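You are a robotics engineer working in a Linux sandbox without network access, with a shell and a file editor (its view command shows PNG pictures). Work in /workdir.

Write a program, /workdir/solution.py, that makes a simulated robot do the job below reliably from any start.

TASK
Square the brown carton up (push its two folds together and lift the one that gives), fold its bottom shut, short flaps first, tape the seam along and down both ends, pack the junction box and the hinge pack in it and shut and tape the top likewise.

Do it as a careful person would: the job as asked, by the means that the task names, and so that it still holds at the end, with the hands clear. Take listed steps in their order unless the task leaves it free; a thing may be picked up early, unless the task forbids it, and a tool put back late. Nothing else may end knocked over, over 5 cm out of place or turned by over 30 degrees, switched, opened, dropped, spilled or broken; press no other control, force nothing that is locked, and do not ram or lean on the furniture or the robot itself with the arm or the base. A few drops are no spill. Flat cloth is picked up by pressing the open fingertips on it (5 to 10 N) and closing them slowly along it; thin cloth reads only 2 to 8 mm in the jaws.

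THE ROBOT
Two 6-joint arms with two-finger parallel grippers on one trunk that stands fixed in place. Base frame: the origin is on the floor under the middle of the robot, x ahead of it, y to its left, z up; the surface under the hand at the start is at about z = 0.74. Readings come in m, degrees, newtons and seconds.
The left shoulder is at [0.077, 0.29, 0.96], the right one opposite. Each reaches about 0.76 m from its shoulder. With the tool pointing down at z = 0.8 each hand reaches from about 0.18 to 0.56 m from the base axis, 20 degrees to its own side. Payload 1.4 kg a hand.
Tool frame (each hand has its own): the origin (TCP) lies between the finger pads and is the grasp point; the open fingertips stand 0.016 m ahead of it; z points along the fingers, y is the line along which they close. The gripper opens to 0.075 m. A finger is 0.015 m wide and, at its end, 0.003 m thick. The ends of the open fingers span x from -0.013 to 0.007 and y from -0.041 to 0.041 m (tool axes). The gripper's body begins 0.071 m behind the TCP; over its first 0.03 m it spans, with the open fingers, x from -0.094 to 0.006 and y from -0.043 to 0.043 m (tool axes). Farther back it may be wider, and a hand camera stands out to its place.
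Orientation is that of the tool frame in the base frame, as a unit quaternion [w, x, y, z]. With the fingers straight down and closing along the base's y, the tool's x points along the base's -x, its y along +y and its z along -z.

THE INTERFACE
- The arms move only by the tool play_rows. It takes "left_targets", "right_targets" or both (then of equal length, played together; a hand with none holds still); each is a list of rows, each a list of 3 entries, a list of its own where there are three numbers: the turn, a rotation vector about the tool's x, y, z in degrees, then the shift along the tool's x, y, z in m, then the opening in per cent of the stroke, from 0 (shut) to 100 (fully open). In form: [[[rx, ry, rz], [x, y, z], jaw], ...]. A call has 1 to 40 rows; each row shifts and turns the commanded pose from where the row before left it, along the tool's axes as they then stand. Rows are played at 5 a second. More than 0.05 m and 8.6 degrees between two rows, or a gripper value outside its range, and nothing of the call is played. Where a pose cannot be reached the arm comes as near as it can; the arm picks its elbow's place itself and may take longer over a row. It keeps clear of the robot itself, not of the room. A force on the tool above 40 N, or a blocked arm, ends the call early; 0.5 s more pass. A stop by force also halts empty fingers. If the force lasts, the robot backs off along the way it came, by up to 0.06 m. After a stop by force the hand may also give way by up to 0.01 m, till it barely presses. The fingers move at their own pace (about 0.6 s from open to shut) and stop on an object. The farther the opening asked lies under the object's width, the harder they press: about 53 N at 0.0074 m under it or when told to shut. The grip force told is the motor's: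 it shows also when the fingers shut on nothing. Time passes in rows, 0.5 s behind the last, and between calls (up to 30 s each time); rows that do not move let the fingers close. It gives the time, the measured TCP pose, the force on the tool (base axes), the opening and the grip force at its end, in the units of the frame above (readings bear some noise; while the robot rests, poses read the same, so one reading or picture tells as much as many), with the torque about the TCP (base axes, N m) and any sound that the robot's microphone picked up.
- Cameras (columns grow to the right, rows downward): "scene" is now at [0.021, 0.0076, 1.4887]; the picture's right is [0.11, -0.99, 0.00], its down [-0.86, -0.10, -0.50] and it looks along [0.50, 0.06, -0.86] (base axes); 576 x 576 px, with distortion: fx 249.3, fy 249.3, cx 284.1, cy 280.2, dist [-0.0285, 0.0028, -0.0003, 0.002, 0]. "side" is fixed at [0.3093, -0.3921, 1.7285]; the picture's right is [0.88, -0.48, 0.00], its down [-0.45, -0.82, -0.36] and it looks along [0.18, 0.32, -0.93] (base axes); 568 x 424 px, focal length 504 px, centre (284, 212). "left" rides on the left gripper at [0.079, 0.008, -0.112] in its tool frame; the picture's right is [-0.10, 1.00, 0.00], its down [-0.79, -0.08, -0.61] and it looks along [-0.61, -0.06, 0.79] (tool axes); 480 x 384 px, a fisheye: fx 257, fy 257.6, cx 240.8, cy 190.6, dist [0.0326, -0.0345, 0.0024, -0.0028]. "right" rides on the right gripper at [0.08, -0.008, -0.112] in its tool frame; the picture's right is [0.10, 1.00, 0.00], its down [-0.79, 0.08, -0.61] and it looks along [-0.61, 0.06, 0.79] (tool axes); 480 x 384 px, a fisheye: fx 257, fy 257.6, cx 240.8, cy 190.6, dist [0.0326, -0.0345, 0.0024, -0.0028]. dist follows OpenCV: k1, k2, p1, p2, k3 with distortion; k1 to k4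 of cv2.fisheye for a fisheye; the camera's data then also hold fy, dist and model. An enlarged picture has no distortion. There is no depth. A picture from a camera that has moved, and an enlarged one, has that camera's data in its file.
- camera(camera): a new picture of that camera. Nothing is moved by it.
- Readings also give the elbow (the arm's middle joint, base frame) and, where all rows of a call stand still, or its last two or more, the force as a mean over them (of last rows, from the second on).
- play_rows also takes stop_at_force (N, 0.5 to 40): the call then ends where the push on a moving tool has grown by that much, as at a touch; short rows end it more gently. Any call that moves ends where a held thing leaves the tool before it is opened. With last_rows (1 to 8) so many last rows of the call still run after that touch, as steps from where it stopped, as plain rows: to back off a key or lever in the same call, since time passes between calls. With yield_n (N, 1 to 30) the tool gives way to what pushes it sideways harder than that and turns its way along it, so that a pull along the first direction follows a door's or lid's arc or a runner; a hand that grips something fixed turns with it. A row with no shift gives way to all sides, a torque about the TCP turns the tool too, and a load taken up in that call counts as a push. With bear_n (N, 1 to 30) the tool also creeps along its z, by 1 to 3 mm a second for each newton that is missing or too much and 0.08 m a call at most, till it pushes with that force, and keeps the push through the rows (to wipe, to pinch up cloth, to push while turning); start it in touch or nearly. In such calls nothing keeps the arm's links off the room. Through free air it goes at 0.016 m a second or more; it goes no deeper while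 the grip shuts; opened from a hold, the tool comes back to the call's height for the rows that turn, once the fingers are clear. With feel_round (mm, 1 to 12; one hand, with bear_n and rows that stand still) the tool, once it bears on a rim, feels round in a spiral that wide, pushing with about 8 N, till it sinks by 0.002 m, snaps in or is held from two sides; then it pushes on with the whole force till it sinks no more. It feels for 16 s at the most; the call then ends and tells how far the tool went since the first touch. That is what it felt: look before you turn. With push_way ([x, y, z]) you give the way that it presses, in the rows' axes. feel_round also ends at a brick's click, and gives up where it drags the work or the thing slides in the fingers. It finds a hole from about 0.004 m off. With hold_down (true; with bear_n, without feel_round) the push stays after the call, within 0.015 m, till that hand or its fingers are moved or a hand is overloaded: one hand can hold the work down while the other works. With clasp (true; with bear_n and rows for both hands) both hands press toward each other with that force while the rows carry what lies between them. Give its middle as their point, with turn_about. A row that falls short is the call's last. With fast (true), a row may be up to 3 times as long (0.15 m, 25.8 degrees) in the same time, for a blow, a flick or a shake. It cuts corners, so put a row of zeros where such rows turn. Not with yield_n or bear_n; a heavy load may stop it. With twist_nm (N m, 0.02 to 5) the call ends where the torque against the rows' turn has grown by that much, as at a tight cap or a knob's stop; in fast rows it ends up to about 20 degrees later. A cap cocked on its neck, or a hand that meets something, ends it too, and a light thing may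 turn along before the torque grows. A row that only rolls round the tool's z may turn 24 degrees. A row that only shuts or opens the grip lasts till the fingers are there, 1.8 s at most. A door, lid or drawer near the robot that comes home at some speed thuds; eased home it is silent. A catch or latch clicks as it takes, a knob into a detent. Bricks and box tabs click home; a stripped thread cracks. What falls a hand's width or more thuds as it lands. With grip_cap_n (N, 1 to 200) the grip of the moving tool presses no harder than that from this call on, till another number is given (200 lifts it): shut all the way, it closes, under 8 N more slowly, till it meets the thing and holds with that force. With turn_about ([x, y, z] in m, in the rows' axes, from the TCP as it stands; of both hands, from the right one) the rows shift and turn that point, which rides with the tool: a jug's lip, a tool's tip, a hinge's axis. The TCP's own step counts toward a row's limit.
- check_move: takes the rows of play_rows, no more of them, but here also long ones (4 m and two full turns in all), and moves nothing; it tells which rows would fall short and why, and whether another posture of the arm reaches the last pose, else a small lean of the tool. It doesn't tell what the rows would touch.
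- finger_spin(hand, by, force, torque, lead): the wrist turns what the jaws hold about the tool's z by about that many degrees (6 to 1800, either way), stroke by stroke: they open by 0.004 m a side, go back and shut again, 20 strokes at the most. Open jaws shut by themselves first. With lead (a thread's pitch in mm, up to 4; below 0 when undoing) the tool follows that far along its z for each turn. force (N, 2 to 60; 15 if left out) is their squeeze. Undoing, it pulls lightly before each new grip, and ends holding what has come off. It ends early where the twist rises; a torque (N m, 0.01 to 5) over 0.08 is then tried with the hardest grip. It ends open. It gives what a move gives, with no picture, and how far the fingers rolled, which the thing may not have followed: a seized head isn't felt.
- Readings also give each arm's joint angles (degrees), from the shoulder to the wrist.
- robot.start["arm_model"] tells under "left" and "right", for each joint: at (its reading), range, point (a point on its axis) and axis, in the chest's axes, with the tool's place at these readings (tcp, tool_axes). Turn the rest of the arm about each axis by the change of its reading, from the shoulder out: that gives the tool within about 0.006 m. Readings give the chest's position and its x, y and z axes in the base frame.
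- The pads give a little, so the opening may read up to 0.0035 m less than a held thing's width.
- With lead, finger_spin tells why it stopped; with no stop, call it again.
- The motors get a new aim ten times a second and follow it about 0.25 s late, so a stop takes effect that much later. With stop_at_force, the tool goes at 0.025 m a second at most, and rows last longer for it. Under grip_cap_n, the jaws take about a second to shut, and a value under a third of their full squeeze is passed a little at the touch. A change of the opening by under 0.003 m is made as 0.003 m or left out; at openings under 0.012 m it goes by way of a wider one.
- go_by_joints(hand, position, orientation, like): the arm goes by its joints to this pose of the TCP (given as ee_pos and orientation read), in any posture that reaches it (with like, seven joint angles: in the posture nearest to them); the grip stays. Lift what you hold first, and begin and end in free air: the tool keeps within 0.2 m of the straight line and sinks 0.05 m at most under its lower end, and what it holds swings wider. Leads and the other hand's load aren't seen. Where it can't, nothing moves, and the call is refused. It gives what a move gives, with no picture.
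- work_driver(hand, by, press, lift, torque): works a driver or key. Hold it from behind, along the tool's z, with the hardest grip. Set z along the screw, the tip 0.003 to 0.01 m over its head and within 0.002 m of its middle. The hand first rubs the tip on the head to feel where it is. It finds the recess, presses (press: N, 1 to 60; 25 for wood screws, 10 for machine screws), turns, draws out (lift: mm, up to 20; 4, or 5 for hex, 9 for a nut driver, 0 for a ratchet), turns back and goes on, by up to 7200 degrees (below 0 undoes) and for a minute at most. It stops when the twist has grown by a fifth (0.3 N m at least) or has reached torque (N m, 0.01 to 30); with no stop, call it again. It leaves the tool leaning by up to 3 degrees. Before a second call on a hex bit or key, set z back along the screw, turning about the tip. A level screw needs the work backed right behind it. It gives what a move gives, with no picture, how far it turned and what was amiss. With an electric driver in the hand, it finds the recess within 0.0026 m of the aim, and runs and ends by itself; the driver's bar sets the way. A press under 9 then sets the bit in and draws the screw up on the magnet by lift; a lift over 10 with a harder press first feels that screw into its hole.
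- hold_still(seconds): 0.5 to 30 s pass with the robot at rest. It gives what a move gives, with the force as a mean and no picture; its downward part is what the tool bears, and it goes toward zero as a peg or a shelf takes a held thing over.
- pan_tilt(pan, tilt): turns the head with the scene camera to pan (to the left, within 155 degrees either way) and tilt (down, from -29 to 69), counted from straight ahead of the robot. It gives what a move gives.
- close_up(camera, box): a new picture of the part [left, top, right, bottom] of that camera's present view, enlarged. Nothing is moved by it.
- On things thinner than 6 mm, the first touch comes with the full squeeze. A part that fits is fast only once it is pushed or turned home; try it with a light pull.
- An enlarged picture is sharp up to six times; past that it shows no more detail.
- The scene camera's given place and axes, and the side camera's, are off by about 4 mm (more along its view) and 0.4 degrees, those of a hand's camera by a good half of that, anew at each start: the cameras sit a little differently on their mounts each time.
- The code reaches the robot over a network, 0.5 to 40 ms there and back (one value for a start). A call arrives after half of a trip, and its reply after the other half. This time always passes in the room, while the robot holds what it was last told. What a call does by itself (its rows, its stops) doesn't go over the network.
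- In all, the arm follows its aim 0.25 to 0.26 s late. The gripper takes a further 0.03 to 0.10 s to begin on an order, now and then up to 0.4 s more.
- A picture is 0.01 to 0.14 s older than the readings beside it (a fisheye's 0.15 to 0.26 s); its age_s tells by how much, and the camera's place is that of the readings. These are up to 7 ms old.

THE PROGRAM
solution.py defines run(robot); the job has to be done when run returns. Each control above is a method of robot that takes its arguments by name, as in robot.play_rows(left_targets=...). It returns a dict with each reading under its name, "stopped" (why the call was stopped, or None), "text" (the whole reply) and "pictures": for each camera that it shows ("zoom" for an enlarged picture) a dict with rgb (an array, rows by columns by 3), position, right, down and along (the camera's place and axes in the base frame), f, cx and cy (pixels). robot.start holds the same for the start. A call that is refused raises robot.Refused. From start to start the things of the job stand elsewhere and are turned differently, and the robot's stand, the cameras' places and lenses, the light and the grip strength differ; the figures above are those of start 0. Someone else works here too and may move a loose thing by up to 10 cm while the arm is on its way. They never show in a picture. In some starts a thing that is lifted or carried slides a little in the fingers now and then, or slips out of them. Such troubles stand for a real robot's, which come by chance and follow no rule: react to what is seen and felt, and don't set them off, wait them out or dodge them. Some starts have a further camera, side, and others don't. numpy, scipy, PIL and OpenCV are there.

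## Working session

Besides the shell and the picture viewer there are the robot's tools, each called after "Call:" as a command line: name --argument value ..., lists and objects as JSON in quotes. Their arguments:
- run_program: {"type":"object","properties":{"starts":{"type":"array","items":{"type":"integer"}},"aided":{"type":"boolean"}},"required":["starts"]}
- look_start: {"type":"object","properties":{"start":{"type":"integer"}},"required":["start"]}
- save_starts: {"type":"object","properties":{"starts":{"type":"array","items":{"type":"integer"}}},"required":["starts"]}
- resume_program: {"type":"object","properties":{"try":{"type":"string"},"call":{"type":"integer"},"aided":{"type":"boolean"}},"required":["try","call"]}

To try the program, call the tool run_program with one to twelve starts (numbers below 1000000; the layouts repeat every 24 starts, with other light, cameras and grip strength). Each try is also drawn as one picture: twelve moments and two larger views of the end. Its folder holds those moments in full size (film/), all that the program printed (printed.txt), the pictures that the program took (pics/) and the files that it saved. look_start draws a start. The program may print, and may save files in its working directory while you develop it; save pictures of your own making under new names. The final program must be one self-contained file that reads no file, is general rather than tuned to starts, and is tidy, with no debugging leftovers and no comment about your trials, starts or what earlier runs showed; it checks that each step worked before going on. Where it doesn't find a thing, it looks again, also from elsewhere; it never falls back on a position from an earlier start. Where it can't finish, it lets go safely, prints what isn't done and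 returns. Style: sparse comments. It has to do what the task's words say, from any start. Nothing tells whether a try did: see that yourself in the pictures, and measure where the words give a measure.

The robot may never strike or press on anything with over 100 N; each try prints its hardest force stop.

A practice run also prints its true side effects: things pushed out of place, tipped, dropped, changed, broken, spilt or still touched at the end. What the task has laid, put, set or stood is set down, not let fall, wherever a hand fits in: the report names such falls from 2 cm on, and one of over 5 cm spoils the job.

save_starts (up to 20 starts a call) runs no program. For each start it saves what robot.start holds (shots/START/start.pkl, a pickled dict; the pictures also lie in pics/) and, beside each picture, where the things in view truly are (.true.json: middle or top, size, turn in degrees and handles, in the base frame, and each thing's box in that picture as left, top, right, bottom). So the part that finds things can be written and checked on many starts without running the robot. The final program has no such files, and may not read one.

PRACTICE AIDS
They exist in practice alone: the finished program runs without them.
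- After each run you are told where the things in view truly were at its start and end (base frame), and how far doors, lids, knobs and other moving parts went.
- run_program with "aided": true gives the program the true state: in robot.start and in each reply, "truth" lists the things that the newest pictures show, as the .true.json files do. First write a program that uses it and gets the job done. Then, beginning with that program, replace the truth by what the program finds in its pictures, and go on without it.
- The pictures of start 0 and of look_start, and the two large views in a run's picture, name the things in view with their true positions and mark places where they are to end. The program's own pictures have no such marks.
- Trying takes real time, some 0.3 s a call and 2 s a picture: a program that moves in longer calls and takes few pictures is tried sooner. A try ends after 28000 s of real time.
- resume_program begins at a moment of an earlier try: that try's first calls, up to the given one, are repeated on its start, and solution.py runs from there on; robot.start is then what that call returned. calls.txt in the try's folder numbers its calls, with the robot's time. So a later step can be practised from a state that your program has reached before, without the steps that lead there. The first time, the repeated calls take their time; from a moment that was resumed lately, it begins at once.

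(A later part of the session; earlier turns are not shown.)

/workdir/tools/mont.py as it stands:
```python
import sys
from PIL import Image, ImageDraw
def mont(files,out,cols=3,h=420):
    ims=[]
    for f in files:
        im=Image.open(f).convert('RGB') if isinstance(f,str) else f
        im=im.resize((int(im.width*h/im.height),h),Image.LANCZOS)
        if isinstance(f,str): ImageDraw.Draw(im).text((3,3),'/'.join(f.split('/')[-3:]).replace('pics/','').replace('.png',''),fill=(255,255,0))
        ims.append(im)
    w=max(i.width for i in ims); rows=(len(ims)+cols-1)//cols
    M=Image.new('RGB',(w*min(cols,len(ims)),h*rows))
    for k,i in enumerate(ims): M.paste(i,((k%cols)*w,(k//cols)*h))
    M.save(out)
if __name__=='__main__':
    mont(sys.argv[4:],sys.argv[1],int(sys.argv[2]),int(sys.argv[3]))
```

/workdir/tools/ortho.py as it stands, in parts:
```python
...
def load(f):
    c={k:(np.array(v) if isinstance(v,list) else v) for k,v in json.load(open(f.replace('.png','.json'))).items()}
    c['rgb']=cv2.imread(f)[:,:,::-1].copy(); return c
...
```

```bash
cd /workdir; cat src/eye.py src/box.py src/job.py src/dev.py; cat tools/mk.py tools/last.sh
```

```text
def view(cam):
    return pose(cam["position"], frame(cam["along"], cam["down"]))


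def placed(cam, T):
    return dict(cam, position=T[:3, 3], right=T[:3, 0], down=T[:3, 1], along=T[:3, 2])


def project(cam, P):
    x, y, z = np.moveaxis(at(inv(view(cam)), P), -1, 0)
    if cam.get("model") == "fisheye":
        r = np.hypot(x, y) + 1e-12
        t = np.minimum(np.arctan2(r, z), 1.3)
        s = t * np.polyval([*cam["dist"][::-1], 1], t * t) / r
        x, y = x * s, y * s
    else:
        x, y = x / z, y / z
        if "dist" in cam:
            k1, k2, p1, p2, k3 = cam["dist"]
            r = x * x + y * y
            s = np.polyval([k3, k2, k1, 1], r)
            x, y = x * s + 2 * p1 * x * y + p2 * (r + 2 * x * x), y * s + p1 * (r + 2 * y * y) + 2 * p2 * x * y
    return np.stack([cam["cx"] + cam["f"] * x, cam["cy"] + cam.get("fy", cam["f"]) * y], -1) - 0.5


def sample(cam, P, image=None):
    """The picture's colours at a grid of points, and where it shows them."""
    uv = project(cam, P).astype(np.float32)
    image = cam["rgb"] if image is None else image
    h, w = image.shape[:2]
    seen = (uv[..., 0] > 1) & (uv[..., 0] < w - 2) & (uv[..., 1] > 1) & (uv[..., 1] < h - 2)
    if cam.get("model") == "fisheye":
        seen &= np.hypot(uv[..., 0] - cam["cx"], uv[..., 1] - cam["cy"]) < cam["f"]
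    return cv2.remap(image, uv[..., 0], uv[..., 1], cv2.INTER_LINEAR, borderMode=cv2.BORDER_REPLICATE), seen


CELL = 0.00125
CORNER = vec(0.1, -0.85)


def grid(z):
    x, y = np.meshgrid(CORNER[0] + CELL * np.arange(680), CORNER[1] + CELL * np.arange(1120), indexing="ij")
    return np.stack([x, y, np.full_like(x, z)], -1)


def mosaic(cams, z):
    G = grid(z)
    top = np.zeros(G.shape, np.uint8)
    for cam in cams:
        image, seen = sample(cam, G)
        top[seen] = image[seen]
    return top


def grain(rgb):
    g = np.log(rgb.astype(np.float32).sum(-1) + 20)
    return np.clip(cv2.GaussianBlur(g, (0, 0), 1.2) - cv2.GaussianBlur(g, (0, 0), 5), -0.08, 0.08)


def nudged(T, d):
    return pose(T[:3, 3] + d[:3], expm(d[3:6]) @ T[:3, :3])


def locate(cam, top, z, usable, reaches=(44, 8, 3)):
    """Matches a hand picture to the table's grain: the camera as it truly stands, table points and their pixels."""
    G, ref, half = grid(z), grain(top), 16
    for reach in reaches:
        image, seen = sample(cam, G)
        ray = G - cam["position"]
        seen &= np.linalg.norm(ray, axis=-1) < 2.2 * abs(ray[0, 0, 2])
        good = cv2.erode((seen & usable).astype(np.uint8), np.ones((2 * half, 2 * half), np.uint8))
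        mine, m = grain(image), half + reach
        a, b = [], []
        for i in range(m, G.shape[0] - m, 14):
            for j in range(m, G.shape[1] - m, 14):
                if not good[i, j]:
                    continue
                score = cv2.matchTemplate(ref[i - m:i + m + 1, j - m:j + m + 1], mine[i - half:i + half + 1, j - half:j + half + 1], cv2.TM_CCOEFF_NORMED)
                p, q = np.unravel_index(score.argmax(), score.shape)
                if score[p, q] > (0.55 if reach > 10 else 0.75) and 0 < p < 2 * reach and 0 < q < 2 * reach:
                    peak = [(s[2] - s[0]) / (4 * s[1] - 2 * s[0] - 2 * s[2] + 1e-9) for s in (score[p - 1:p + 2, q], score[p, q - 1:q + 2])]
                    a.append(G[i, j])
                    b.append(G[i, j] + CELL * vec(p - reach + peak[0], q - reach + peak[1], 0))
        if len(a) < 15:
            return None
        a, b = np.array(a), np.array(b)
        keep = cv2.findHomography(a[:, :2] * 1000, b[:, :2] * 1000, cv2.RANSAC, 3 if reach > 10 else 1.2)[1].ravel() > 0
        if keep.sum() < 15:
            return None
        points, pixels, V = b[keep], project(cam, a[keep]), view(cam)
        fit = least_squares(lambda d: np.r_[(project(placed(cam, nudged(V, d)), points) - pixels).ravel(), d[:3] * 50, d[3:] * 10], np.zeros(6), loss="soft_l1")
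        cam = placed(cam, nudged(V, fit.x))
    return cam, points, pixels


def calibrate(scene, z, shots):
    """Fits the scene camera's place, the table's height, the joints' offsets and the hand cameras' mounts to matched pictures."""
    spread = np.r_[[0.004] * 3, [0.007] * 3, 0.01, ([0.012, 0.012, 0.02, 0.05, 0.04, 0.05] + [0.002] * 3 + [0.004] * 3) * 2,
                   ([0.001] * 3 + [0.006] * 3) * len(shots)]

    def errors(x):
        out, eye = [x / spread], scene["position"] + x[:3]
        for i, (side, q, mount, cam, points, pixels) in enumerate(shots):
            arm, some = x[7 + 12 * SIDES.index(side):], slice(None, None, len(points) // 30 + 1)
            ray = (points[some] - scene["position"]) @ expm(x[3:6]).T
            T = nudged(fk(side, q + arm[:6] + droop(q)), x[31 + 6 * i:]) @ nudged(mount, arm[6:])
            out.append((project(placed(cam, T), eye + ray * (z + x[6] - eye[2]) / ray[:, 2:]) - pixels[some]).ravel() / 0.35)
        return np.concatenate(out)

    x = least_squares(errors, np.zeros(len(spread)), x_scale=spread, loss="soft_l1", f_scale=3, max_nfev=12).x
    return placed(scene, nudged(view(scene), x)), z + x[6], dict(left=x[7:19], right=x[19:31])


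LONG, SHORT, FLAP, BOARD = 0.2, 0.14, 0.0714, 0.0035
CREASES = (0.0456, 0.0418)


def boards(angle, flaps):
    """The carton's walls, bottom flaps and top flaps as (pose, half sizes); x runs along a long wall, y from bottom to top."""
    c, s = arc(SHORT, angle)
    a, b = vec(-LONG / 2, 0, -SHORT / 2), vec(LONG / 2, 0, -SHORT / 2)
    ring = [a, b, b + vec(c, 0, s), a + vec(c, 0, s), a]
    walls, lids = [], []
    for i in range(4):
        along = unit(ring[i + 1] - ring[i])
        W = pose((ring[i] + ring[i + 1]) / 2, frame(np.cross(along, Y), Y)) @ pose(-Z * BOARD / 2)
        walls.append((W, vec((LONG, SHORT)[i % 2] / 2, CREASES[i % 2], BOARD / 2)))
    for i, bend in enumerate(flaps):
        (W, half), end = walls[i % 4], 1 if i > 3 else -1
        lids.append((W @ pose(Y * end * half[1], rot(X, end * bend)) @ pose(Y * end * FLAP / 2), vec(half[0] - 0.003, FLAP / 2, BOARD / 2)))
    return walls + lids


SIGN = {"left": 1, "right": -1}
PARK = {"left": pose((0.2, 0.47, 1.0), down(50, 10)), "right": pose((0.17, -0.5, 1.0), down(-60, 10))}
SURVEY = ((0.36, 0.27, 0.97, 60, 10, -20), (0.44, 0.2, 0.93, 10, 15, -10), (0.42, 0.14, 0.9, -20, 45, -70),
          (0.46, 0.16, 0.92, -30, 45, -25), (0.42, 0.17, 0.97, -95, 20, -40))


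class Job:
    def __init__(self, bot):
        self.bot, self.robot = bot, bot.robot
        self.z = 0.74

    def move(self, jaws=None, rest=0, **goals):
        return self.bot.play(**{s: self.bot.swing(s, T) for s, T in goals.items()}, jaws=jaws, rest=rest)

    def zoom(self, point, size):
        u, v = project(self.scene, point)
        half = size / 2 * self.scene["f"] / ((point - self.scene["position"]) @ self.scene["along"])
        box = np.clip([u - half, v - half, u + half, v + half], 0, self.pixels).round().astype(int).tolist()
        cam = self.robot.close_up(camera="scene", box=box)["pictures"]["zoom"]
        return placed({k: cam[k] for k in ("rgb", "f", "cx", "cy")}, view(self.scene))

    def survey(self):
        bot = self.bot
        self.move(**PARK)
        self.robot.pan_tilt(pan=-12, tilt=58)
        self.scene = dict(self.robot.camera(camera="scene")["pictures"]["scene"].items())
        self.pixels = len(self.scene["rgb"])
        cams = [self.scene] + [self.zoom(vec(0.52, y, self.z), 0.55) for y in (0.15, -0.45, -0.15)]
        top = mosaic(cams, self.z)
        L = at(inv(cartontruth(bot)[0]), grid(self.z))
        usable = (abs(L[..., 0] - 0.07) > 0.19) | (abs(L[..., 1]) > 0.14)
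        shots = []
        for x, y, z, yaw, lean, toward in SURVEY:
            self.move(rest=1, **{s: pose((x, k * y - 0.08, z), down(k * yaw, lean, k * toward)) for s, k in SIGN.items()})
            for s in SIDES:
                cam = dict(self.robot.camera(camera=s)["pictures"][s].items())
                found = locate(cam, top, self.z, usable)
                if found:
                    shots.append((s, ik(s, bot.read(s))[0], inv(bot.read(s)) @ view(cam), cam, *found[1:]))
        self.scene, self.z, arms = calibrate(self.scene, self.z, shots)
        self.scene.pop("rgb")
        print("calib", [len(s[4]) for s in shots], "z", self.z, bot.truth["junction box"]["foot_top_z"][0], [np.degrees(a[:6]).round(1) for a in arms.values()])
        for s in SIDES:
            bot.offset[s] = arms[s][:6]
            bot.cmd[s] = bot.hand(s)
        self.mount = {s: nudged(mount, arms[s][6:]) for s, _, mount, *_ in shots}
        self.move(**{s: pose((0.36, k * 0.2 - 0.05, 0.95), down(-k * 20, 20)) for s, k in SIGN.items()})


import copy, pickle, time, os, json
np.set_printoptions(precision=4, suppress=True, linewidth=200)


class Counter:
    def __init__(self, robot, n):
        self._r, self.n, self.start, self.Refused = robot, n, robot.start, robot.Refused

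    def __getattr__(self, name):
        f = getattr(self._r, name)
        def call(**k):
            self.n += 1
            return f(**k)
        return call


class Dev(Bot):
    job = None

    def __init__(self, robot):
        st = globals().get("RESUME")
        Bot.__init__(self, Counter(robot, st["n"] if st else 0))
        self.log, self.truth, self.cams = [], {}, {}
        if st:
            self.cmd = {s: np.array(v) for s, v in st["cmd"].items()}
            self.sent = {s: np.array(v) for s, v in st["sent"].items()}
            self.drag = {s: np.array(v) for s, v in st["drag"].items()}
            self.jaw = st["jaw"]
            self.truth = st["truth"]
            self.offset, self.load = st["offset"], st["load"]
        self.note(robot.start)

    def note(self, r):
        self.fresh = set()
        for t in r.get("truth", []) or []:
            n = t["name"].replace("brown carton ", "")
            self.truth[n] = t
            self.fresh.add(n)

    def after(self):
        self.note(self.last)
        self.log.append(dict(n=self.robot.n, offset=dict(self.offset), load=dict(self.load), job=copy.deepcopy({k: v for k, v in vars(self.job).items() if k not in ("bot", "robot", "top")}) if self.job else None, cmd={s: T.tolist() for s, T in self.cmd.items()}, sent={s: T.tolist() for s, T in self.sent.items()}, drag={s: T.tolist() for s, T in self.drag.items()}, jaw=dict(self.jaw), truth=dict(self.truth), fresh=list(self.fresh),
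                             r={k: v for k, v in self.last.items() if k not in ("pictures", "truth")}))
        pickle.dump(self.log, open("log.pkl", "wb"))
        extra = [l for l in self.last["text"].split("\n") if not re.match(r"(left|right)[_ ](ee_pos|orientation|force|mean force|torque|opening|finger_force|joint|elbow)|chest|head|clock|stopped in|stops so far", l)]
        if extra:
            print("   >>", self.robot.n, extra)

    def show(self, tag, *sides):
        print(f"[{self.robot.n}] {tag}", end="")
        for s in sides:
            M, C = self.hand(s), self.cmd[s]
            print(f" {s[0].upper()}: p", M[:3, 3].round(3), "dp", ((M[:3, 3] - C[:3, 3]) * 1000).round(0).astype(int),
                  "F", self.force(s).round(0).astype(int), "op", round(self.opening(s) * 1000, 1), end="")
        print()

    def carton(self):
        T = self.truth
        f = lambda n: (("%d" if n in self.fresh else "(%d)") % T[n]["now"]) if n in T else "?"
        c = T.get("inside", {})
        print("     walls", f("left wall"), f("right wall"), f("back wall"), "| bot LRFB", *[f(s + " bottom flap") for s in ("left", "right", "front", "back")],
              "| top", *[f(s + " top flap") for s in ("left", "right", "front", "back")], "|", c.get("top"), c.get("yaw"),
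              *([T["brown carton"]["centre"], T["brown carton"]["tilt"]] if "brown carton" in self.fresh else []))

    def zoom(self, cam, P, size):
        if cam not in self.cams or cam in SIDES:
            self.cams[cam] = {k: v for k, v in self.robot.camera(camera=cam)["pictures"][cam].items()}
        c = self.cams[cam]
        u = project(c, P)
        h = size / 2 * c["f"] / ((np.asarray(P) - c["position"]) @ c["along"])
        H, W = c["rgb"].shape[:2]
        box = [max(0, u[0] - h), max(0, u[1] - h), min(W, u[0] + h), min(H, u[1] + h)]
        try:
            r = self.robot.close_up(camera=cam, box=[int(round(v)) for v in box])
        except self.robot.Refused as e:
            print("zoom refused", e); return
        self.note(r)
        r["pictures"]["zoom"]["rgb"]
        return r["pictures"]["zoom"]

    def head(self, P):
        d = np.asarray(P) - vec(0, 0, 1.5)
        self.last = self.robot.pan_tilt(pan=float(np.degrees(np.arctan2(d[1], d[0]))), tilt=float(min(68, np.degrees(np.arctan2(-d[2], np.hypot(*d[:2]))))))
        self.cams.pop("scene", None)
        self.after()


def quiet(fn):
    """Sends the prints to out.txt."""
    def run(robot):
        import contextlib, traceback
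        with open("out.txt", "w") as f, contextlib.redirect_stdout(f):
            try:
                fn(robot)
            except Exception:
                traceback.print_exc(file=f)
    return run


def flat(b):
    c=b.truth["inside"]; z=b.truth["junction box"]["foot_top_z"][0]
    return pose([c["top"][0],c["top"][1],z],rot(Z,c["yaw"]))@pose([0,0.0397,0]), c["yaw"]


def gunframe(b):
    g = b.truth["red tape gun"]
    return pose(g["handles"][0], rot(Z, g["yaw"]))


def guntruth(b):
    g = b.truth["red tape gun"]; h = vec(*g["handles"][0]); d = vec(*g["centre"]) - h
    R0 = b.read("right")[:3, :3] @ getattr(b, "gunR", np.array([[0, 0, -1], [0, 1, 0], [1, 0, 0.0]]))
    def err(w):
        R = expm(w) @ R0
        return np.r_[(R @ vec(0.0933, 0.0173, 0) - d) * 10, R[2, 2] - np.cos(np.radians(g["tilt"])), w * 0.02]
    return pose(h, expm(least_squares(err, np.zeros(3)).x) @ R0)


WALLS = ("front", "right", "back", "left")


def cartontruth(b):
    T = b.truth
    th = [T[n]["now"] if n != "back wall" else 180 - T[n]["now"] for n in ("left wall", "right wall", "back wall") if n in b.fresh] or [getattr(b, "th", 2 if "left wall" not in T else T["left wall"]["now"])]
    b.th = th = th[0]
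    names = ["brown carton"] + [w + " wall" for w in WALLS[1:]] + [w + e for e in (" bottom flap", " top flap") for w in WALLS]
    flaps = vec(*[T[n]["now"] if n in T else 0 for n in names[4:]])
    A, B = [], []
    for n, (P, half) in zip(names, boards(th, flaps)):
        if n in b.fresh:
            A.append(P[:3, 3]); B.append(T[n]["centre"])
            if "pivot" in T[n] and "flap" in n:
                A.append(at(P, Y * FLAP / 2 * (1 if "bottom" in n else -1))); B.append(T[n]["pivot"])
    if "inside" in b.fresh:
        A.append(vec(0, -0.0397, 0)); B.append(T["inside"]["top"])
    c = T.get("brown carton") or T["inside"]
    K = T.get("K")
    if K is None:
        K = pose(T["inside"]["top"], rot(Z, c["yaw"])) @ pose(Y * 0.0397)
    if len(A) > 1:
        A, B = np.array(A), np.array(B)
        K = nudged(K, least_squares(lambda d: np.r_[(at(nudged(K, d), A) - B).ravel(), d * 0.002], np.zeros(6)).x)
    T["K"] = K
    return K, th, flaps


def begin(robot):
    b = Dev(robot)
    j = Job(b)
    b.job = j
    if "RESUME" in globals():
        vars(j).update(RESUME["job"])
    def st(tag, *sides):
        K, th, f = cartontruth(b)
        s = f"[{b.robot.n}] {tag} K{K[:3, 3].round(3)} ypr{Rotation.from_matrix(K[:3, :3]).as_euler('ZYX', True).round().astype(int)} th {th:.0f} FRBL {f.round().astype(int)}"
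        for h in sides:
            s += f" {h[0].upper()}{(at(inv(K) @ b.hand(h), TIP) * 1000).round().astype(int)} F{b.force(h).round().astype(int)} o{b.opening(h) * 1000:.1f}"
        print(re.sub(r"\[ +", "[", re.sub(" +", " ", s)))
    def snap(size=0.45, cam="side", P=None):
        b.zoom(cam if cam != "side" or "side" in robot.start["pictures"] else "scene", cartontruth(b)[0][:3, 3] if P is None else P, size)
    globals().update(st=st, snap=snap)
    return b, j
#!/usr/bin/env python3
"""mk.py exp.py [run_dir call]: builds solution.py for an experiment"""
import sys,pickle,glob
src=''.join(open(f'/workdir/src/{n}.py').read() for n in ('kin','eye','box','bot','job','dev'))
if len(sys.argv)>2:
    d=glob.glob(f'/workdir/runs/{sys.argv[2]}*')[0]
    log=pickle.load(open(d+'/log.pkl','rb')); n=int(sys.argv[3])
    e=dict([l for l in log if l['n']<=n][-1],n=n,r=None)
    src+='\nRESUME=pickle.loads(%r)\n'%pickle.dumps(e)
open('/workdir/solution.py','w').write(src+open(sys.argv[1]).read()+'\nrun=quiet(run)\n')
#!/bin/bash
# last.sh [cols] [height] [n]: prints the newest try's output and makes v/a.png of its last n zooms
d=$(ls -d /workdir/runs/* | tail -1); echo $d; cut -c1-260 $d/out.txt
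ls $d/pics/*zoom.png >/dev/null 2>&1 && python3 /workdir/tools/mont.py /workdir/v/a.png ${1:-4} ${2:-360} $(ls $d/pics/*zoom.png | tail -${3:-${1:-4}})
```

```bash
cd /workdir; cat exp/e16.py exp/e17.py exp/e18.py exp/e12.py exp/e13.py
```

```text
def run(robot):
    b,j=begin(robot)
    K,th,f=cartontruth(b)
    C=pose([*K[:2,3],j.z],K[:3,:3]); U,V=C[:3,0],C[:3,1]; yaw=np.degrees(np.arctan2(U[1],U[0]))
    RL=down(-30,45,-50); RR=down(yaw+180,33,yaw+90)
    P=lambda u,v,h,R,pt=TIP: tip(at(C,[u,v,h]),R,pt)
    u=0.18
    j.move(left=P(0.09,0.02,0.06,RL),right=P(u,-0.13,0.05,RR),jaws={"left":0,"right":0})
    b.play(left=b.line("left",P(0.09,0.02,0.009,RL),speed=0.06),right=b.line("right",P(u,-0.13,0.004,RR),speed=0.06),rest=2); st("table","left","right")
    b.go("left",pressing("left",b.cmd["left"],-Z*18),rest=1)
    b.go("right",P(u,-0.112,0.003,RR),speed=0.03,rest=1); st("touch","left","right")
    for grp in ((0,),(2,4,6,8,10),range(13,32,3),range(35,76,5)):
        path=[]
        for a in grp:
            c,s=arc(1,a); Ft=min(a,30)/6; Fr=np.interp(a,(30,75),(7,3))
            path.append(pressing("right",P(u,-0.116+FLAP*(1-c),0.001+(FLAP-0.005)*s,RR),Ft*(s*V+c*Z)+Fr*(c*V-s*Z)-Z))
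        b.go("right",*path,speed=0.04,rest=1); st(f"a{a}","left","right")
    b.go("right",P(u,-0.075,0.062,RR),P(u,-0.13,0.04,RR),speed=0.05,rest=2); st("off","left","right")
    b.go("left",P(0.09,0.02,0.012,RL),P(0.07,0.02,0.06,RL)); st("free")
    snap()
    K,th,f=cartontruth(b); C=pose([*K[:2,3],j.z],K[:3,:3])
    a=-f[2]; RP=down(yaw+180,45,yaw+90); c,s=arc(0.055,a); v0,h0=-0.0456-c,0.0102+s; O=np.zeros(3)
    RS=down(-30,35,-40)
    b.play(left=b.swing("left",P(-0.085,-0.02,0.05,RS)),right=b.line("right",P(u,v0-0.04,h0+0.04,RP,O)),jaws={"right":55})
    b.play(left=b.line("left",P(-0.085,-0.02,0.006,RS),speed=0.05),right=b.line("right",P(u,v0,h0,RP,O),speed=0.05),rest=1); st("around","left","right")
    b.grip("right",0,grip_cap_n=30); st("pinch","left","right")
    for a in (10,20,30,45):
        b.go("right",P(u-a*0.0003,v0,h0+0.14*np.sin(np.radians(a))-0.003,RP,O),speed=0.04,rest=1); st(f"lift{a}","left","right")
    snap(); snap(cam="scene")

def run(robot):
    b,j=begin(robot)
    K,th,f=cartontruth(b); yaw=-84
    C=pose([*K[:2,3],j.z],rot(Z,yaw)); U,V=C[:3,0],C[:3,1]
    P=lambda u,v,h,R,pt=TIP: tip(at(C,[u,v,h]),R,pt)
    RP=down(yaw+180,45,yaw+90); O=np.zeros(3)
    p=at(inv(C)@b.hand("right"),O); u0,v0,h0=p-[0.14*np.cos(np.radians(th)),0,0.14*np.sin(np.radians(th))+0.01]; print(u0,v0,h0)
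    def wr(s):
        q=ik(s,b.read(s))[0]; P_,A,T=chain(s,q); J=np.c_[np.cross(A,T[:3,3]-P_),A]; w=np.linalg.solve(J,(ik(s,b.sent[s])[0]-q-FRICTION*b.drag[s])*[80,80,80,10,10,10])
        print("      exerts",(w[:3]@C[:3,:3]).round(1),(w[3:]@C[:3,:3]).round(2))
    for a in (30,40,50,60,70,80,90,100,110,120,130):
        c,s=arc(0.14,a)
        RS=down(-30,np.interp(a,(50,110),(35,55)),np.interp(a,(50,110),(-40,-75)))
        b.play(left=b.line("left",P(-0.089+0.0003*max(0,a-50),-0.02,0.006,RS)),right=b.line("right",pressing("right",P(u0+c,v0,h0+s,RP,O),(c*Z-s*U)*25,O),speed=0.04),rest=1); st(f"lift{a}","left","right"); wr("right")
        if a in (70,130): snap()
    for a in (110,95,85,75):
        c,s=arc(0.14,a)
        b.play(left=b.line("left",P(-0.13,-0.02,0.01,RS),speed=0.04),right=b.line("right",P(u0+c,v0,h0+s,RP,O),speed=0.04),rest=1); st(f"back{a}","left","right"); wr("right")
    b.play(right=[b.cmd["right"]],rest=30); st("wait")
    snap()

def run(robot):
    b,j=begin(robot); O=np.zeros(3)
    t=b.truth["junction box"]; p=vec(*t["centre"]); R=down(t["yaw"],10)
    j.move(left=pose(p+Z*0.08,R)); b.go("left",pose(p,R),speed=0.06); b.grip("left",0,grip_cap_n=15)
    q=vec(0.40,0.33,p[2]); b.go("left",pose(p+Z*0.03,R),pose(q+Z*0.03,R),pose(q,R)); b.show("box","left"); b.grip("left",100); b.go("left",pose(q+Z*0.1,R))
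    K,th,f=cartontruth(b)
    C=pose([*K[:2,3],j.z],K[:3,:3]); U,V=C[:3,0],C[:3,1]; yaw=np.degrees(np.arctan2(U[1],U[0]))
    RL=down(-30,45,-50); RR=lambda lean: down(yaw+180,lean,yaw+90)
    P=lambda u,v,h,R,pt=TIP: tip(at(C,[u,v,h]),R,pt)
    LOWER=lambda o: vec(0,o/2,0.016); print(RR(30)[:,1])
    u=0.18
    j.move(left=P(0.09,0.02,0.06,RL),right=P(u,-0.13,0.05,RR(22),LOWER(.075)),jaws={"left":0,"right":100})
    b.play(left=b.line("left",P(0.09,0.02,0.009,RL),speed=0.06),right=b.line("right",P(u,-0.128,0.005,RR(22),LOWER(.075)),speed=0.06),rest=1); st("table","left","right")
    b.go("left",pressing("left",b.cmd["left"],-Z*18),rest=1)
    b.go("right",P(u,-0.11,0.004,RR(22),LOWER(.075)),speed=0.03,rest=1); st("touch","left","right")
    for grp in ((0,),(2,4,6,8,10),range(13,32,3)):
        path=[]
        for a in grp:
            c,s=arc(1,a); Ft=min(a,25)/5; Fr=np.interp(a,(10,31),(6,3))
            path.append(pressing("right",P(u,-0.114+FLAP*(1-c),0.003+FLAP*s,RR(np.interp(a,(10,31),(22,45))),LOWER(.075)),Ft*(s*V+c*Z)+Fr*(c*V-s*Z)-Z*0.5,LOWER(.075)))
        b.go("right",*path,speed=0.04,rest=1); st(f"a{a}","left","right")
    b.go("right",P(u,-0.076,0.028,RR(45),LOWER(.075)),speed=0.04,rest=1); st("under","left","right")
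    for o in (.06,.045,.03,.015):
        b.go("right",P(u,-0.076,0.028,RR(45),LOWER(o)),jaw=o/.00075); st("closing","right")
    b.go("left",P(0.09,0.02,0.012,RL),P(0.07,0.02,0.06,RL)); st("free")
    b.grip("right",0,grip_cap_n=200); st("pinch","left","right")
    RS=lambda a: down(yaw+80,np.interp(a,(30,100),(30,55)),np.interp(a,(30,100),(-50,-75)))
    j.move(left=P(-0.082,-0.025,0.05,RS(0))); b.go("left",P(-0.082,-0.025,0.005,RS(0)),speed=0.05); st("hold","left")
    v0,h0=at(inv(C)@b.cmd["right"],O)[1:]
    for a in (15,30,45,60,75,90,100,110):
        c,s=arc(0.14,a)
        b.play(left=b.line("left",P(-0.085,-0.025,np.interp(a,(45,90),(0.005,0.025)),RS(a))),right=b.line("right",pressing("right",P(u-0.14+c,v0,h0+s+0.008,RR(np.interp(a,(0,45),(45,58))),O),(c*Z-s*U)*20+Z,O),speed=0.05),rest=1); st(f"lift{a}","left","right")
    snap()
    b.go("left",P(-0.15,-0.025,0.03,RS(110)),speed=0.05); st("left off")
    b.go("right",shifted(b.cmd["right"],Z*0.04),rest=2); st("air")
    b.play(right=[b.cmd["right"]],rest=35); st("wait")
    snap()

def run(robot):
    b=Dev(robot)
    G=gunframe(b); yaw=b.truth["red tape gun"]["yaw"]; print(b.truth["red tape gun"])
    R=down(yaw,10,yaw); p=at(G,[-0.005,0,0])
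    b.play(left=b.swing("left",pose([0.3,0.3,0.95],down(0))),right=b.swing("right",pose(p+Z*0.1,R)))
    b.zoom("right",at(G,[0.13,0,0]),0.3)
    b.go("right",pose(p,R),speed=0.06); b.show("at","right")
    b.grip("right",0,grip_cap_n=5); b.show("grip","right")
    R0=down(yaw)
    for h in (0.05,0.1,0.15,0.2,0.27):
        b.go("right",pose(p+Z*h-X*h*0.15,R0),speed=0.06); b.show(f"h{h}","right"); print(b.truth["red tape gun"],"red tape gun" in b.fresh)
    b.grip("right",0,grip_cap_n=200); b.show("grip","right"); print(b.last["right_finger_force"])
    b.zoom("right",at(b.read("right"),[0,0,0.15]),0.35)
    b.zoom("scene",at(b.read("right"),[0,0,0.1]),0.4)
    T=pose([0.40,-0.25,0.98],down(0,50,70)@rot(Z,0))
    T[:3,:3]=rot(Z,70)@frame(vec(*arc(1,40))[[0,0,1]]*[1,0,-1],Z)
    b.go("right",T); b.show("over","right"); print(b.truth["red tape gun"])
    b.zoom("right",at(b.read("right"),[0,0,0.15]),0.35)
    b.zoom("scene",at(b.read("right"),[0,0,0.15]),0.3)
    b.zoom("side",at(b.read("right"),[0,0,0.15]),0.3)

def run(robot):
    b=Dev(robot)
    C,yaw=flat(b); U,V=C[:3,0],C[:3,1]
    ROL=vec(0,-0.0335,0.25); GROL=vec(0.2345,-0.0335,0)
    b.load["right"]=(3.0,vec(0,0.015,0.125))
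    def GR(h,a): 
        x=vec(np.cos(np.radians(a)),0,-np.sin(np.radians(a))); y=vec(-x[2],0,x[0])
        return rot(Z,h)@np.column_stack([x,y,np.cross(x,y)])
    H=[pose([0,0,0.015],np.array([[0, 0, -1], [0, 1, 0], [1, 0, 0.0]]))]
    T=lambda p,h,a: tip(p,GR(h,a),GROL)@inv(H[0])
    def st(tag):
        b.show(tag,"right"); G=guntruth(b); C=flat(b)[0]
        print("   roller",at(inv(C)@G,GROL).round(3),"head",np.degrees(np.arctan2(G[0,2],-G[1,2])).round(),"alpha",np.degrees(-np.arcsin(G[2,0])).round(),"tilt",b.truth["red tape gun"]["tilt"])
    def stroke(p,h,a,L,F):
        d=-rot(Z,h)@X
        b.go("right",T(p+Z*0.05,h,a),rest=2); st("over")
        H[0]=inv(b.cmd["right"])@guntruth(b); print(H[0].round(3))
        b.go("right",T(p+Z*0.03,h,a),rest=2); st("over")
        H[0]=inv(b.cmd["right"])@guntruth(b)
        b.go("right",T(p,h,a),speed=0.05); st("touch")
        pr=lambda s: pressing("right",T(p+d*s,h,a),-Z*F,at(H[0],GROL))
        b.go("right",pr(0),speed=0.05,rest=4); st("press")
        b.play(right=[pr(s) for s in np.arange(0.01,L,0.01)]); st("end")
        b.zoom("scene",p+d*L/2,0.25)
        b.go("right",T(p+d*L+Z*0.06,h,a)); st("up")
        b.zoom("side",p+d*L/2,0.25)
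    stroke(at(C,[0.06,0.03,0.024]),62,50,0.1,12)
    C=flat(b)[0]
    stroke(at(C,[0.04,-0.112,0.024]),80,45,0.1,10)
    C=flat(b)[0]
    stroke(at(C,[-0.03,0.04,0.022]),15,55,0.09,10)
```

View /workdir/start0/pics/000_scene.png

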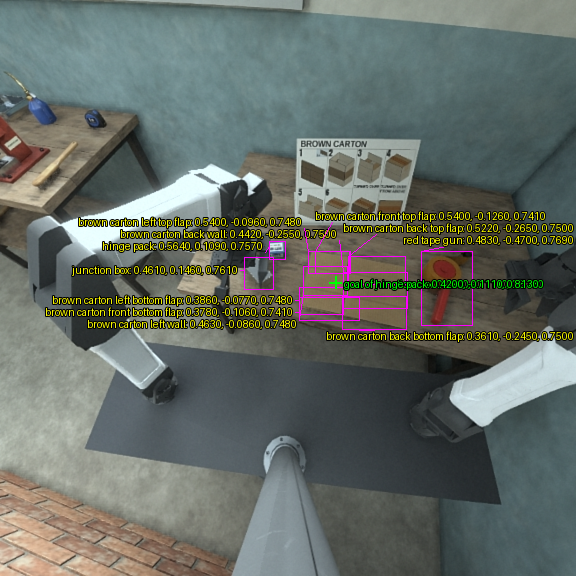

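```bash
cd /workdir; ls runs | tail -35; ls v | head -50; ls runs/032*/; cat runs/032*/out.txt | cut -c1-220; cat runs/031*/out.txt | cut -c1-220; cat runs/033*/out.txt | cut -c1-220
```

```text
003_start0
004_start0
005_start0
006_start2
007_start0
008_start0
009_start0
010_start0
011_start0
012_start19
013_start19
014_start19
015_start10
016_start10
017_start10
018_start10
018_start19
019_start10
020_start10
021_start10
022_start10
023_start10
024_start10
025_start10
026_start10
027_start10
028_start10
028_start19
028_start5
029_start10
030_start10
031_start10
032_start10
033_start10
a.png
b.png
lay0.png
lay1.png
calls.txt
film
film.png
log.pkl
out.txt
pics
printed.txt
solution.py
0.034776564683707406 -0.09021354449233676 0.06280889970577024
[42] lift30 K[0.495 -0.023 0.835] ypr[-86 -5 -5] th 22 FRBL [0 1 -38 0 3 1 -1 -2] L[-90 -18 -62] F[-4 2 4] o0.0 R[163 -83 21] F[0 -4 -4] o2.9
      exerts [-1.5  2.5  1.7] [-0.38  0.33 -0.05]
[43] lift40 K[0.495 -0.023 0.833] ypr[-86 -4 -4] th 34 FRBL [0 1 -38 0 4 1 -1 -2] L[-90 -19 -62] F[-3 1 4] o0.0 R[149 -84 47] F[0 -1 -3] o2.9
      exerts [-2.8  2.9  3.5] [-1.    0.24 -0.26]
[44] lift50 K[0.494 -0.024 0.832] ypr[-85 -4 -4] th 47 FRBL [0 1 -38 0 4 1 -1 -1] L[-91 -19 -61] F[-4 2 4] o0.0 R[129 -84 71] F[1 -2 -4] o2.9
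      exerts [-2.6  1.5  0.9] [-0.3  0.2 -0.1]
[45] lift60 K[0.493 -0.022 0.832] ypr[-86 -4 -4] th 55 FRBL [0 1 -38 0 4 1 -1 -1] L[-94 -18 -64] F[-1 2 6] o0.0 R[113 -84 83] F[-2 -6 -2] o2.9
      exerts [-4.3  3.   1.8] [-0.85 -0.02 -0.42]
[46] lift70 K[0.493 -0.024 0.831] ypr[-86 -4 -4] th 68 FRBL [0 1 -38 0 3 1 -1 -1] L[-98 -18 -67] F[1 2 4] o0.0 R[87 -84 98] F[-1 -4 -1] o2.9
      exerts [-2.7  1.1  1.2] [-0.52  0.19 -0.06]
[49] lift80 K[0.491 -0.03 0.83 ] ypr[-86 -3 -4] th 82 FRBL [0 1 -37 0 4 1 -1 -1] L[-102 -19 -74] F[0 2 2] o0.0 R[52 -85 107] F[-1 -5 -1] o2.9
      exerts [-2.3  0.2  0.3] [-0.31  0.15 -0.01]
[50] lift90 K[0.49 -0.032 0.833] ypr[-88 -3 -6] th 89 FRBL [0 1 -35 0 4 1 -1 -1] L[-100 -17 -79] F[-3 5 1] o0.0 R[36 -87 107] F[-2 -7 1] o2.9
      exerts [-5.4  2.  -0.7] [-0.61 -0.23 -0.29]
[51] lift100 K[0.489 -0.03 0.833] ypr[-90 -3 -6] th 93 FRBL [0 1 -34 0 5 1 -1 -1] L[-100 -17 -79] F[-4 5 1] o0.0 R[25 -88 106] F[-1 -8 2] o2.9
      exerts [-5.9  2.3 -2.5] [-0.43 -0.18 -0.02]
[52] lift110 K[0.489 -0.032 0.834] ypr[-92 -4 -6] th 98 FRBL [0 1 -33 0 5 1 -1 -1] L[-99 -22 -79] F[-2 7 1] o0.0 R[12 -89 104] F[-3 -9 3] o2.9
      exerts [-13.9   7.3  -1.8] [-1.86 -1.24 -1.41]
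[53] lift120 K[0.49 -0.034 0.834] ypr[-95 -5 -4] th 100 FRBL [0 1 -32 0 4 1 -1 -1] L[-99 -29 -78] F[0 9 1] o0.0 R[7 -90 102] F[-6 -12 6] o3.2
      exerts [-14.9   9.   -5.4] [-1.56 -1.19 -1.13]
[54] lift130 K[0.489 -0.039 0.829] ypr[-100 -3 -1] th 104 FRBL [0 1 -32 0 1 1 -1 -1] L[-100 -40 -74] F[2 8 0] o0.0 R[-3 -91 99] F[-8 -15 8] o5.1
      exerts [-14.4  10.6  -7.8] [-1.31 -0.95 -0.65]
[56] back110 K[0.495 -0.028 0.832] ypr[-91 -5 -2] th 100 FRBL [0 1 -35 0 2 1 -1 -1] L[-138 -46 -64] F[3 -2 -1] o0.0 R[10 -86 105] F[1 3 0] o3.8
      exerts [-1.4  0.2 -0.5] [-0.4   0.08  0.06]
[57] back95 K[0.494 -0.02 0.831] ypr[-90 -4 -4] th 87 FRBL [0 1 -35 0 4 1 -1 -1] L[-130 -40 -69] F[2 -1 -2] o0.0 R[42 -86 107] F[0 3 1] o3.2
      exerts [-2.4  0.3  0.8] [-0.7  -0.25 -0.38]
[58] back85 K[0.494 -0.018 0.833] ypr[-90 -3 -5] th 76 FRBL [0 1 -35 0 4 1 -1 -1] L[-127 -38 -71] F[4 0 -2] o0.0 R[69 -85 103] F[1 3 2] o3.2
      exerts [-2.8  0.3  0.4] [-0.56 -0.32 -0.39]
[59] back75 K[0.494 -0.016 0.834] ypr[-89 -3 -6] th 67 FRBL [0 1 -35 0 4 1 -1 -1] L[-125 -36 -74] F[3 -1 -2] o0.0 R[91 -85 96] F[2 2 0] o2.9
      exerts [-0.9  0.3 -0.4] [-0.27 -0.13 -0.06]
[60] wait K[0.494 -0.016 0.834] ypr[-89 -3 -6] th 67 FRBL [0 1 -35 0 4 1 -1 -1]
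[24] table K[0.485 -0.015 0.822] ypr[-84 0 0] th 2 FRBL [0 0 0 0 0 0 0 0] L[93 20 -56] F[0 0 2] o0.0 R[181 -133 -71] F[0 0 2] o0.0
[26] touch K[0.485 -0.015 0.822] ypr[-84 0 0] th 2 FRBL [0 0 0 0 0 0 0 0] L[86 13 -67] F[-2 0 22] o0.0 R[179 -111 -70] F[-2 -1 1] o0.0
[27] a0 K[0.485 -0.015 0.822] ypr[-84 0 0] th 2 FRBL [0 0 -1 0 0 0 0 0] L[86 14 -67] F[-1 1 21] o0.0 R[178 -107 -66] F[-6 1 -2] o0.0
[28] a10 K[0.485 -0.015 0.822] ypr[-83 0 0] th 2 FRBL [0 0 -9 0 0 0 0 0] L[85 13 -67] F[-1 1 21] o0.0 R[178 -106 -57] F[-4 0 -6] o0.0
[29] a31 K[0.486 -0.015 0.823] ypr[-83 0 -1] th 2 FRBL [0 0 -27 0 0 0 0 0] L[85 13 -67] F[-2 1 21] o0.0 R[178 -100 -34] F[-5 -1 -6] o0.0
[30] a75 K[0.482 -0.018 0.822] ypr[-79 0 0] th 2 FRBL [0 0 -35 0 0 0 0 0] L[85 13 -67] F[0 0 19] o0.0 R[178 -95 -26] F[-9 -3 0] o0.0
[31] off K[0.482 -0.017 0.822] ypr[-79 0 0] th 2 FRBL [0 0 -13 0 0 0 0 0] L[85 13 -67] F[-1 1 20] o0.0 R[167 -145 -33] F[2 1 -2] o0.0
[32] free K[0.482 -0.017 0.822] ypr[-79 0 0] th 2 FRBL [0 0 -13 0 0 0 0 0]
[36] around K[0.484 -0.017 0.822] ypr[-78 0 0] th 2 FRBL [0 0 -13 0 0 0 0 0] L[-87 -18 -64] F[0 1 2] o0.0 R[179 -90 -58] F[-3 0 4] o41.6
[37] pinch K[0.492 -0.017 0.823] ypr[-77 1 0] th 2 FRBL [0 1 -18 0 0 0 0 0] L[-86 -19 -64] F[0 0 2] o0.0 R[176 -93 -49] F[-3 -1 3] o8.0
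[38] lift10 K[0.492 -0.018 0.824] ypr[-79 1 -1] th 2 FRBL [0 1 -37 0 1 0 0 0] L[-86 -19 -65] F[-1 0 3] o0.0 R[175 -85 -30] F[0 0 -4] o3.5
[39] lift20 K[0.49 -0.02 0.824] ypr[-81 0 -2] th 8 FRBL [0 1 -39 0 2 0 -1 -1] L[-87 -19 -63] F[0 0 3] o0.0 R[173 -83 -13] F[2 -1 -4] o3.2
[40] lift30 K[0.488 -0.023 0.824] ypr[-83 0 -2] th 14 FRBL [0 1 -40 0 2 0 -1 -1] L[-88 -19 -63] F[-1 0 5] o0.0 R[171 -82 2] F[0 1 -4] o2.9
[41] lift45 K[0.486 -0.023 0.828] ypr[-84 -3 -2] th 18 FRBL [0 1 -42 0 2 0 -1 -1] L[-89 -19 -63] F[-2 0 5] o0.0 R[169 -80 13] F[1 2 -5] o2.9
[26] box L: p [0.395 0.331 0.768] dp [-5  1 -1] F [0 0 1] op 52.8
[-0.8615 -0.0881 -0.5   ]
[30] table K[0.485 -0.015 0.822] ypr[-84 0 0] th 2 FRBL [0 0 0 0 0 0 0 0] L[94 19 -56] F[0 0 2] o0.0 R[180 -94 -54] F[0 1 1] o74.9
[32] touch K[0.485 -0.015 0.822] ypr[-84 0 0] th 2 FRBL [0 0 0 0 0 0 0 0] L[87 12 -67] F[-3 2 21] o0.0 R[178 -74 -54] F[-4 0 1] o74.9
[33] a0 K[0.485 -0.015 0.822] ypr[-83 0 0] th 2 FRBL [0 0 -1 0 0 0 0 0] L[87 12 -67] F[0 0 21] o0.0 R[178 -69 -50] F[-3 0 -2] o74.9
[34] a10 K[0.484 -0.015 0.822] ypr[-83 0 0] th 2 FRBL [0 0 -7 0 0 0 0 0] L[87 12 -67] F[-1 1 19] o0.0 R[179 -69 -43] F[-5 -1 -4] o74.9
[35] a31 K[0.485 -0.015 0.822] ypr[-83 0 0] th 2 FRBL [0 0 0 0 0 0 0 0] L[87 12 -67] F[-1 2 21] o0.0 R[170 -45 34] F[2 2 -1] o74.9
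[36] under K[0.485 -0.015 0.822] ypr[-83 0 0] th 2 FRBL [0 0 0 0 0 0 0 0] L[87 12 -67] F[-1 1 22] o0.0 R[177 -52 -18] F[-2 -1 2] o74.9
[37] closing K[0.485 -0.015 0.822] ypr[-83 0 0] th 2 FRBL [0 0 0 0 0 0 0 0] R[178 -60 -26] F[0 0 2] o60.2
[38] closing K[0.485 -0.015 0.822] ypr[-83 0 0] th 2 FRBL [0 0 0 0 0 0 0 0] R[179 -66 -32] F[0 0 3] o45.1
[39] closing K[0.485 -0.015 0.822] ypr[-83 0 0] th 2 FRBL [0 0 0 0 0 0 0 0] R[179 -71 -37] F[0 0 3] o30.1
[40] closing K[0.485 -0.015 0.822] ypr[-83 0 0] th 2 FRBL [0 0 0 0 0 0 0 0] R[180 -77 -41] F[1 -2 3] o15.0
[41] free K[0.484 -0.015 0.822] ypr[-83 0 0] th 2 FRBL [0 0 0 0 0 0 0 0]
[42] pinch K[0.484 -0.015 0.822] ypr[-83 0 0] th 2 FRBL [0 0 0 0 0 0 0 0] L[67 18 -20] F[3 -3 -1] o0.0 R[179 -77 -41] F[0 0 2] o0.0
[44] hold K[0.484 -0.015 0.822] ypr[-83 0 0] th 2 FRBL [0 0 0 0 0 0 0 0] L[-85 -23 -65] F[0 1 2] o0.0
[45] lift15 K[0.485 -0.015 0.822] ypr[-83 0 0] th 2 FRBL [0 0 0 0 0 0 0 0] L[-86 -21 -64] F[2 -2 1] o0.0 R[170 -59 26] F[1 0 -3] o0.0
[46] lift30 K[0.485 -0.015 0.822] ypr[-83 0 0] th 2 FRBL [0 0 0 0 0 0 0 0] L[-86 -21 -64] F[0 -1 1] o0.0 R[148 -56 65] F[0 -1 -2] o0.0
[47] lift45 K[0.485 -0.015 0.822] ypr[-83 0 0] th 2 FRBL [0 0 0 0 0 0 0 0] L[-87 -21 -64] F[2 0 1] o0.0 R[122 -58 92] F[0 0 -2] o0.0
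[48] lift60 K[0.485 -0.015 0.822] ypr[-83 0 0] th 2 FRBL [0 0 0 0 0 0 0 0] L[-89 -20 -60] F[3 -1 0] o0.0 R[92 -60 111] F[1 0 -1] o0.0
[49] lift75 K[0.485 -0.015 0.822] ypr[-83 0 0] th 2 FRBL [0 0 0 0 0 0 0 0] L[-89 -21 -53] F[1 0 2] o0.0 R[57 -64 120] F[-1 -4 0] o0.0
[50] lift90 K[0.485 -0.015 0.822] ypr[-83 0 0] th 2 FRBL [0 0 0 0 0 0 0 0] L[-88 -19 -45] F[-2 1 2] o0.0 R[20 -67 120] F[-2 -3 0] o0.0
[51] lift100 K[0.485 -0.015 0.822] ypr[-83 0 0] th 2 FRBL [0 0 0 0 0 0 0 0] L[-88 -19 -46] F[-4 -1 2] o0.0 R[-4 -69 114] F[-1 -2 0] o0.0
[52] lift110 K[0.485 -0.015 0.822] ypr[-83 0 0] th 2 FRBL [0 0 0 0 0 0 0 0] L[-88 -19 -46] F[-4 1 1] o0.0 R[-26 -69 106] F[0 -4 0] o0.0
[55] left off K[0.485 -0.015 0.822] ypr[-83 0 0] th 2 FRBL [0 0 0 0 0 0 0 0]
[56] air K[0.485 -0.015 0.822] ypr[-83 0 0] th 2 FRBL [0 0 0 0 0 0 0 0]
[57] wait K[0.485 -0.015 0.822] ypr[-83 0 0] th 2 FRBL [0 0 0 0 0 0 0 0]
```

```bash
cd /workdir; python3 - <<'E'
import pickle,cv2,glob,json
im=cv2.imread('shots/0/pics/000_scene.png')
print(glob.glob('shots/0/pics/*'))
for t in json.load(open(glob.glob('shots/10/pics/*scene*true.json')[0])): print(t)
E
ls pics | head; ls runs/003*/pics | head -20
```

```text
['shots/0/pics/000_scene.png', 'shots/0/pics/000_left.json', 'shots/0/pics/000_left.png', 'shots/0/pics/000_side.true.json', 'shots/0/pics/000_scene.json', 'shots/0/pics/000_scene.true.json', 'shots/0/pics/000_right.true.json', 'shots/0/pics/000_right.png', 'shots/0/pics/000_left.true.json', 'shots/0/pics/000_side.json', 'shots/0/pics/000_right.json', 'shots/0/pics/000_side.png']
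time_s
things
000_left.json
000_left.png
000_right.json
000_right.png
000_scene.json
000_scene.png
000_side.json
000_side.png
001_zoom.json
001_zoom.png
002_zoom.json
002_zoom.png
003_zoom.json
003_zoom.png
004_zoom.json
004_zoom.png
005_zoom.json
005_zoom.png
006_zoom.json
006_zoom.png
```

View /workdir/runs/032_start10/film.png

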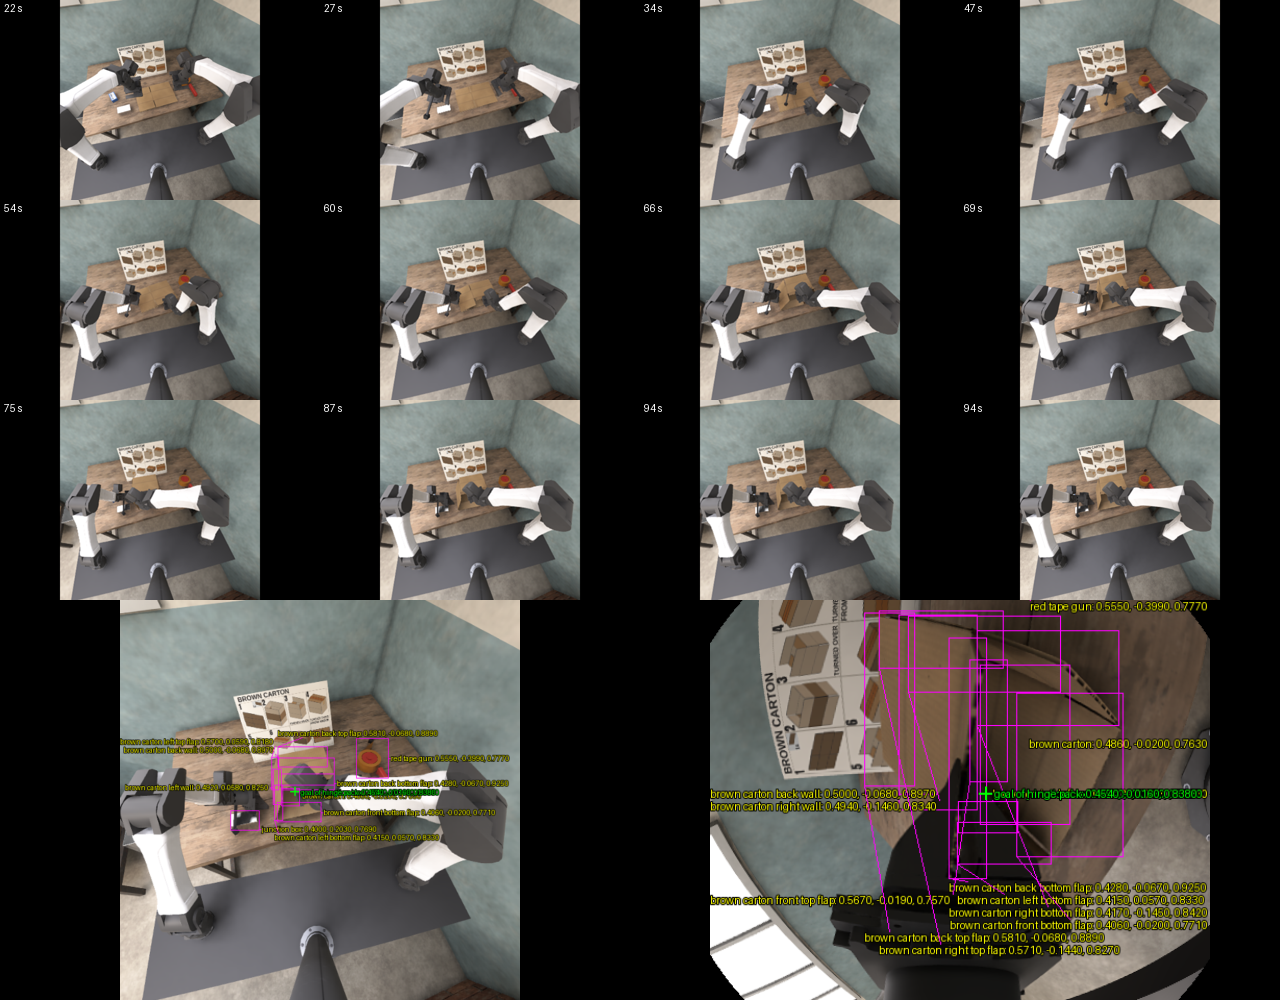

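```bash
cd /workdir; python3 tools/mont.py v/a.png 4 360 $(ls runs/003*/pics/*zoom.png | head -4); python3 - <<'E'
import json,glob
for t in json.load(open(glob.glob('/workdir/shots/10/pics/*scene*true.json')[0]))['things']: print(t)
E
```

```text
{'name': 'brown carton', 'centre': [0.485, -0.015, 0.75], 'size': [0.2, 0.091, 0.004], 'yaw': -84.0, 'tilt': 0, 'foot_top_z': [0.748, 0.752]}
{'name': 'junction box', 'centre': [0.399, 0.188, 0.769], 'size': [0.102, 0.054, 0.042], 'yaw': -84.0, 'tilt': 0, 'foot_top_z': [0.748, 0.79], 'box': [246, 293, 285, 321]}
{'name': 'brown carton inside', 'top': [0.446, -0.019, 0.822], 'size': [0.188, 0.128], 'yaw': -84.0}
{'name': 'hinge pack', 'centre': [0.544, 0.283, 0.765], 'size': [0.085, 0.05, 0.034], 'yaw': 23.0, 'tilt': 0, 'foot_top_z': [0.748, 0.782], 'box': [245, 250, 262, 278]}
{'name': 'brown carton right bottom flap', 'centre': [0.425, -0.192, 0.753], 'handles': [[0.396, -0.172, 0.752]], 'moves': 'turns', 'axis': [-0.1, 0.99, -0.03], 'pivot': [0.461, -0.188, 0.753], 'now': -0.0, 'shut_open': [90.0, 0.0]}
{'name': 'red tape gun', 'centre': [0.555, -0.399, 0.777], 'size': [0.307, 0.125, 0.058], 'yaw': 6.0, 'tilt': 0, 'foot_top_z': [0.748, 0.806], 'handles': [[0.464, -0.426, 0.777]], 'box': [446, 269, 499, 367]}
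{'name': 'brown carton back bottom flap', 'centre': [0.418, -0.162, 0.759], 'handles': [[0.394, -0.197, 0.759]], 'moves': 'turns', 'axis': [0.1, -0.99, 0.0], 'pivot': [0.454, -0.159, 0.759], 'now': 0.0, 'shut_open': [90.0, 0.0], 'box': [351, 319, 423, 354]}
{'name': 'brown carton back wall', 'centre': [0.499, -0.154, 0.759], 'moves': 'turns', 'axis': [-0.99, -0.1, 0.0], 'pivot': [0.509, -0.253, 0.757], 'now': 178.0, 'shut_open': [90.0, 0.0], 'box': [351, 292, 422, 331]}
```

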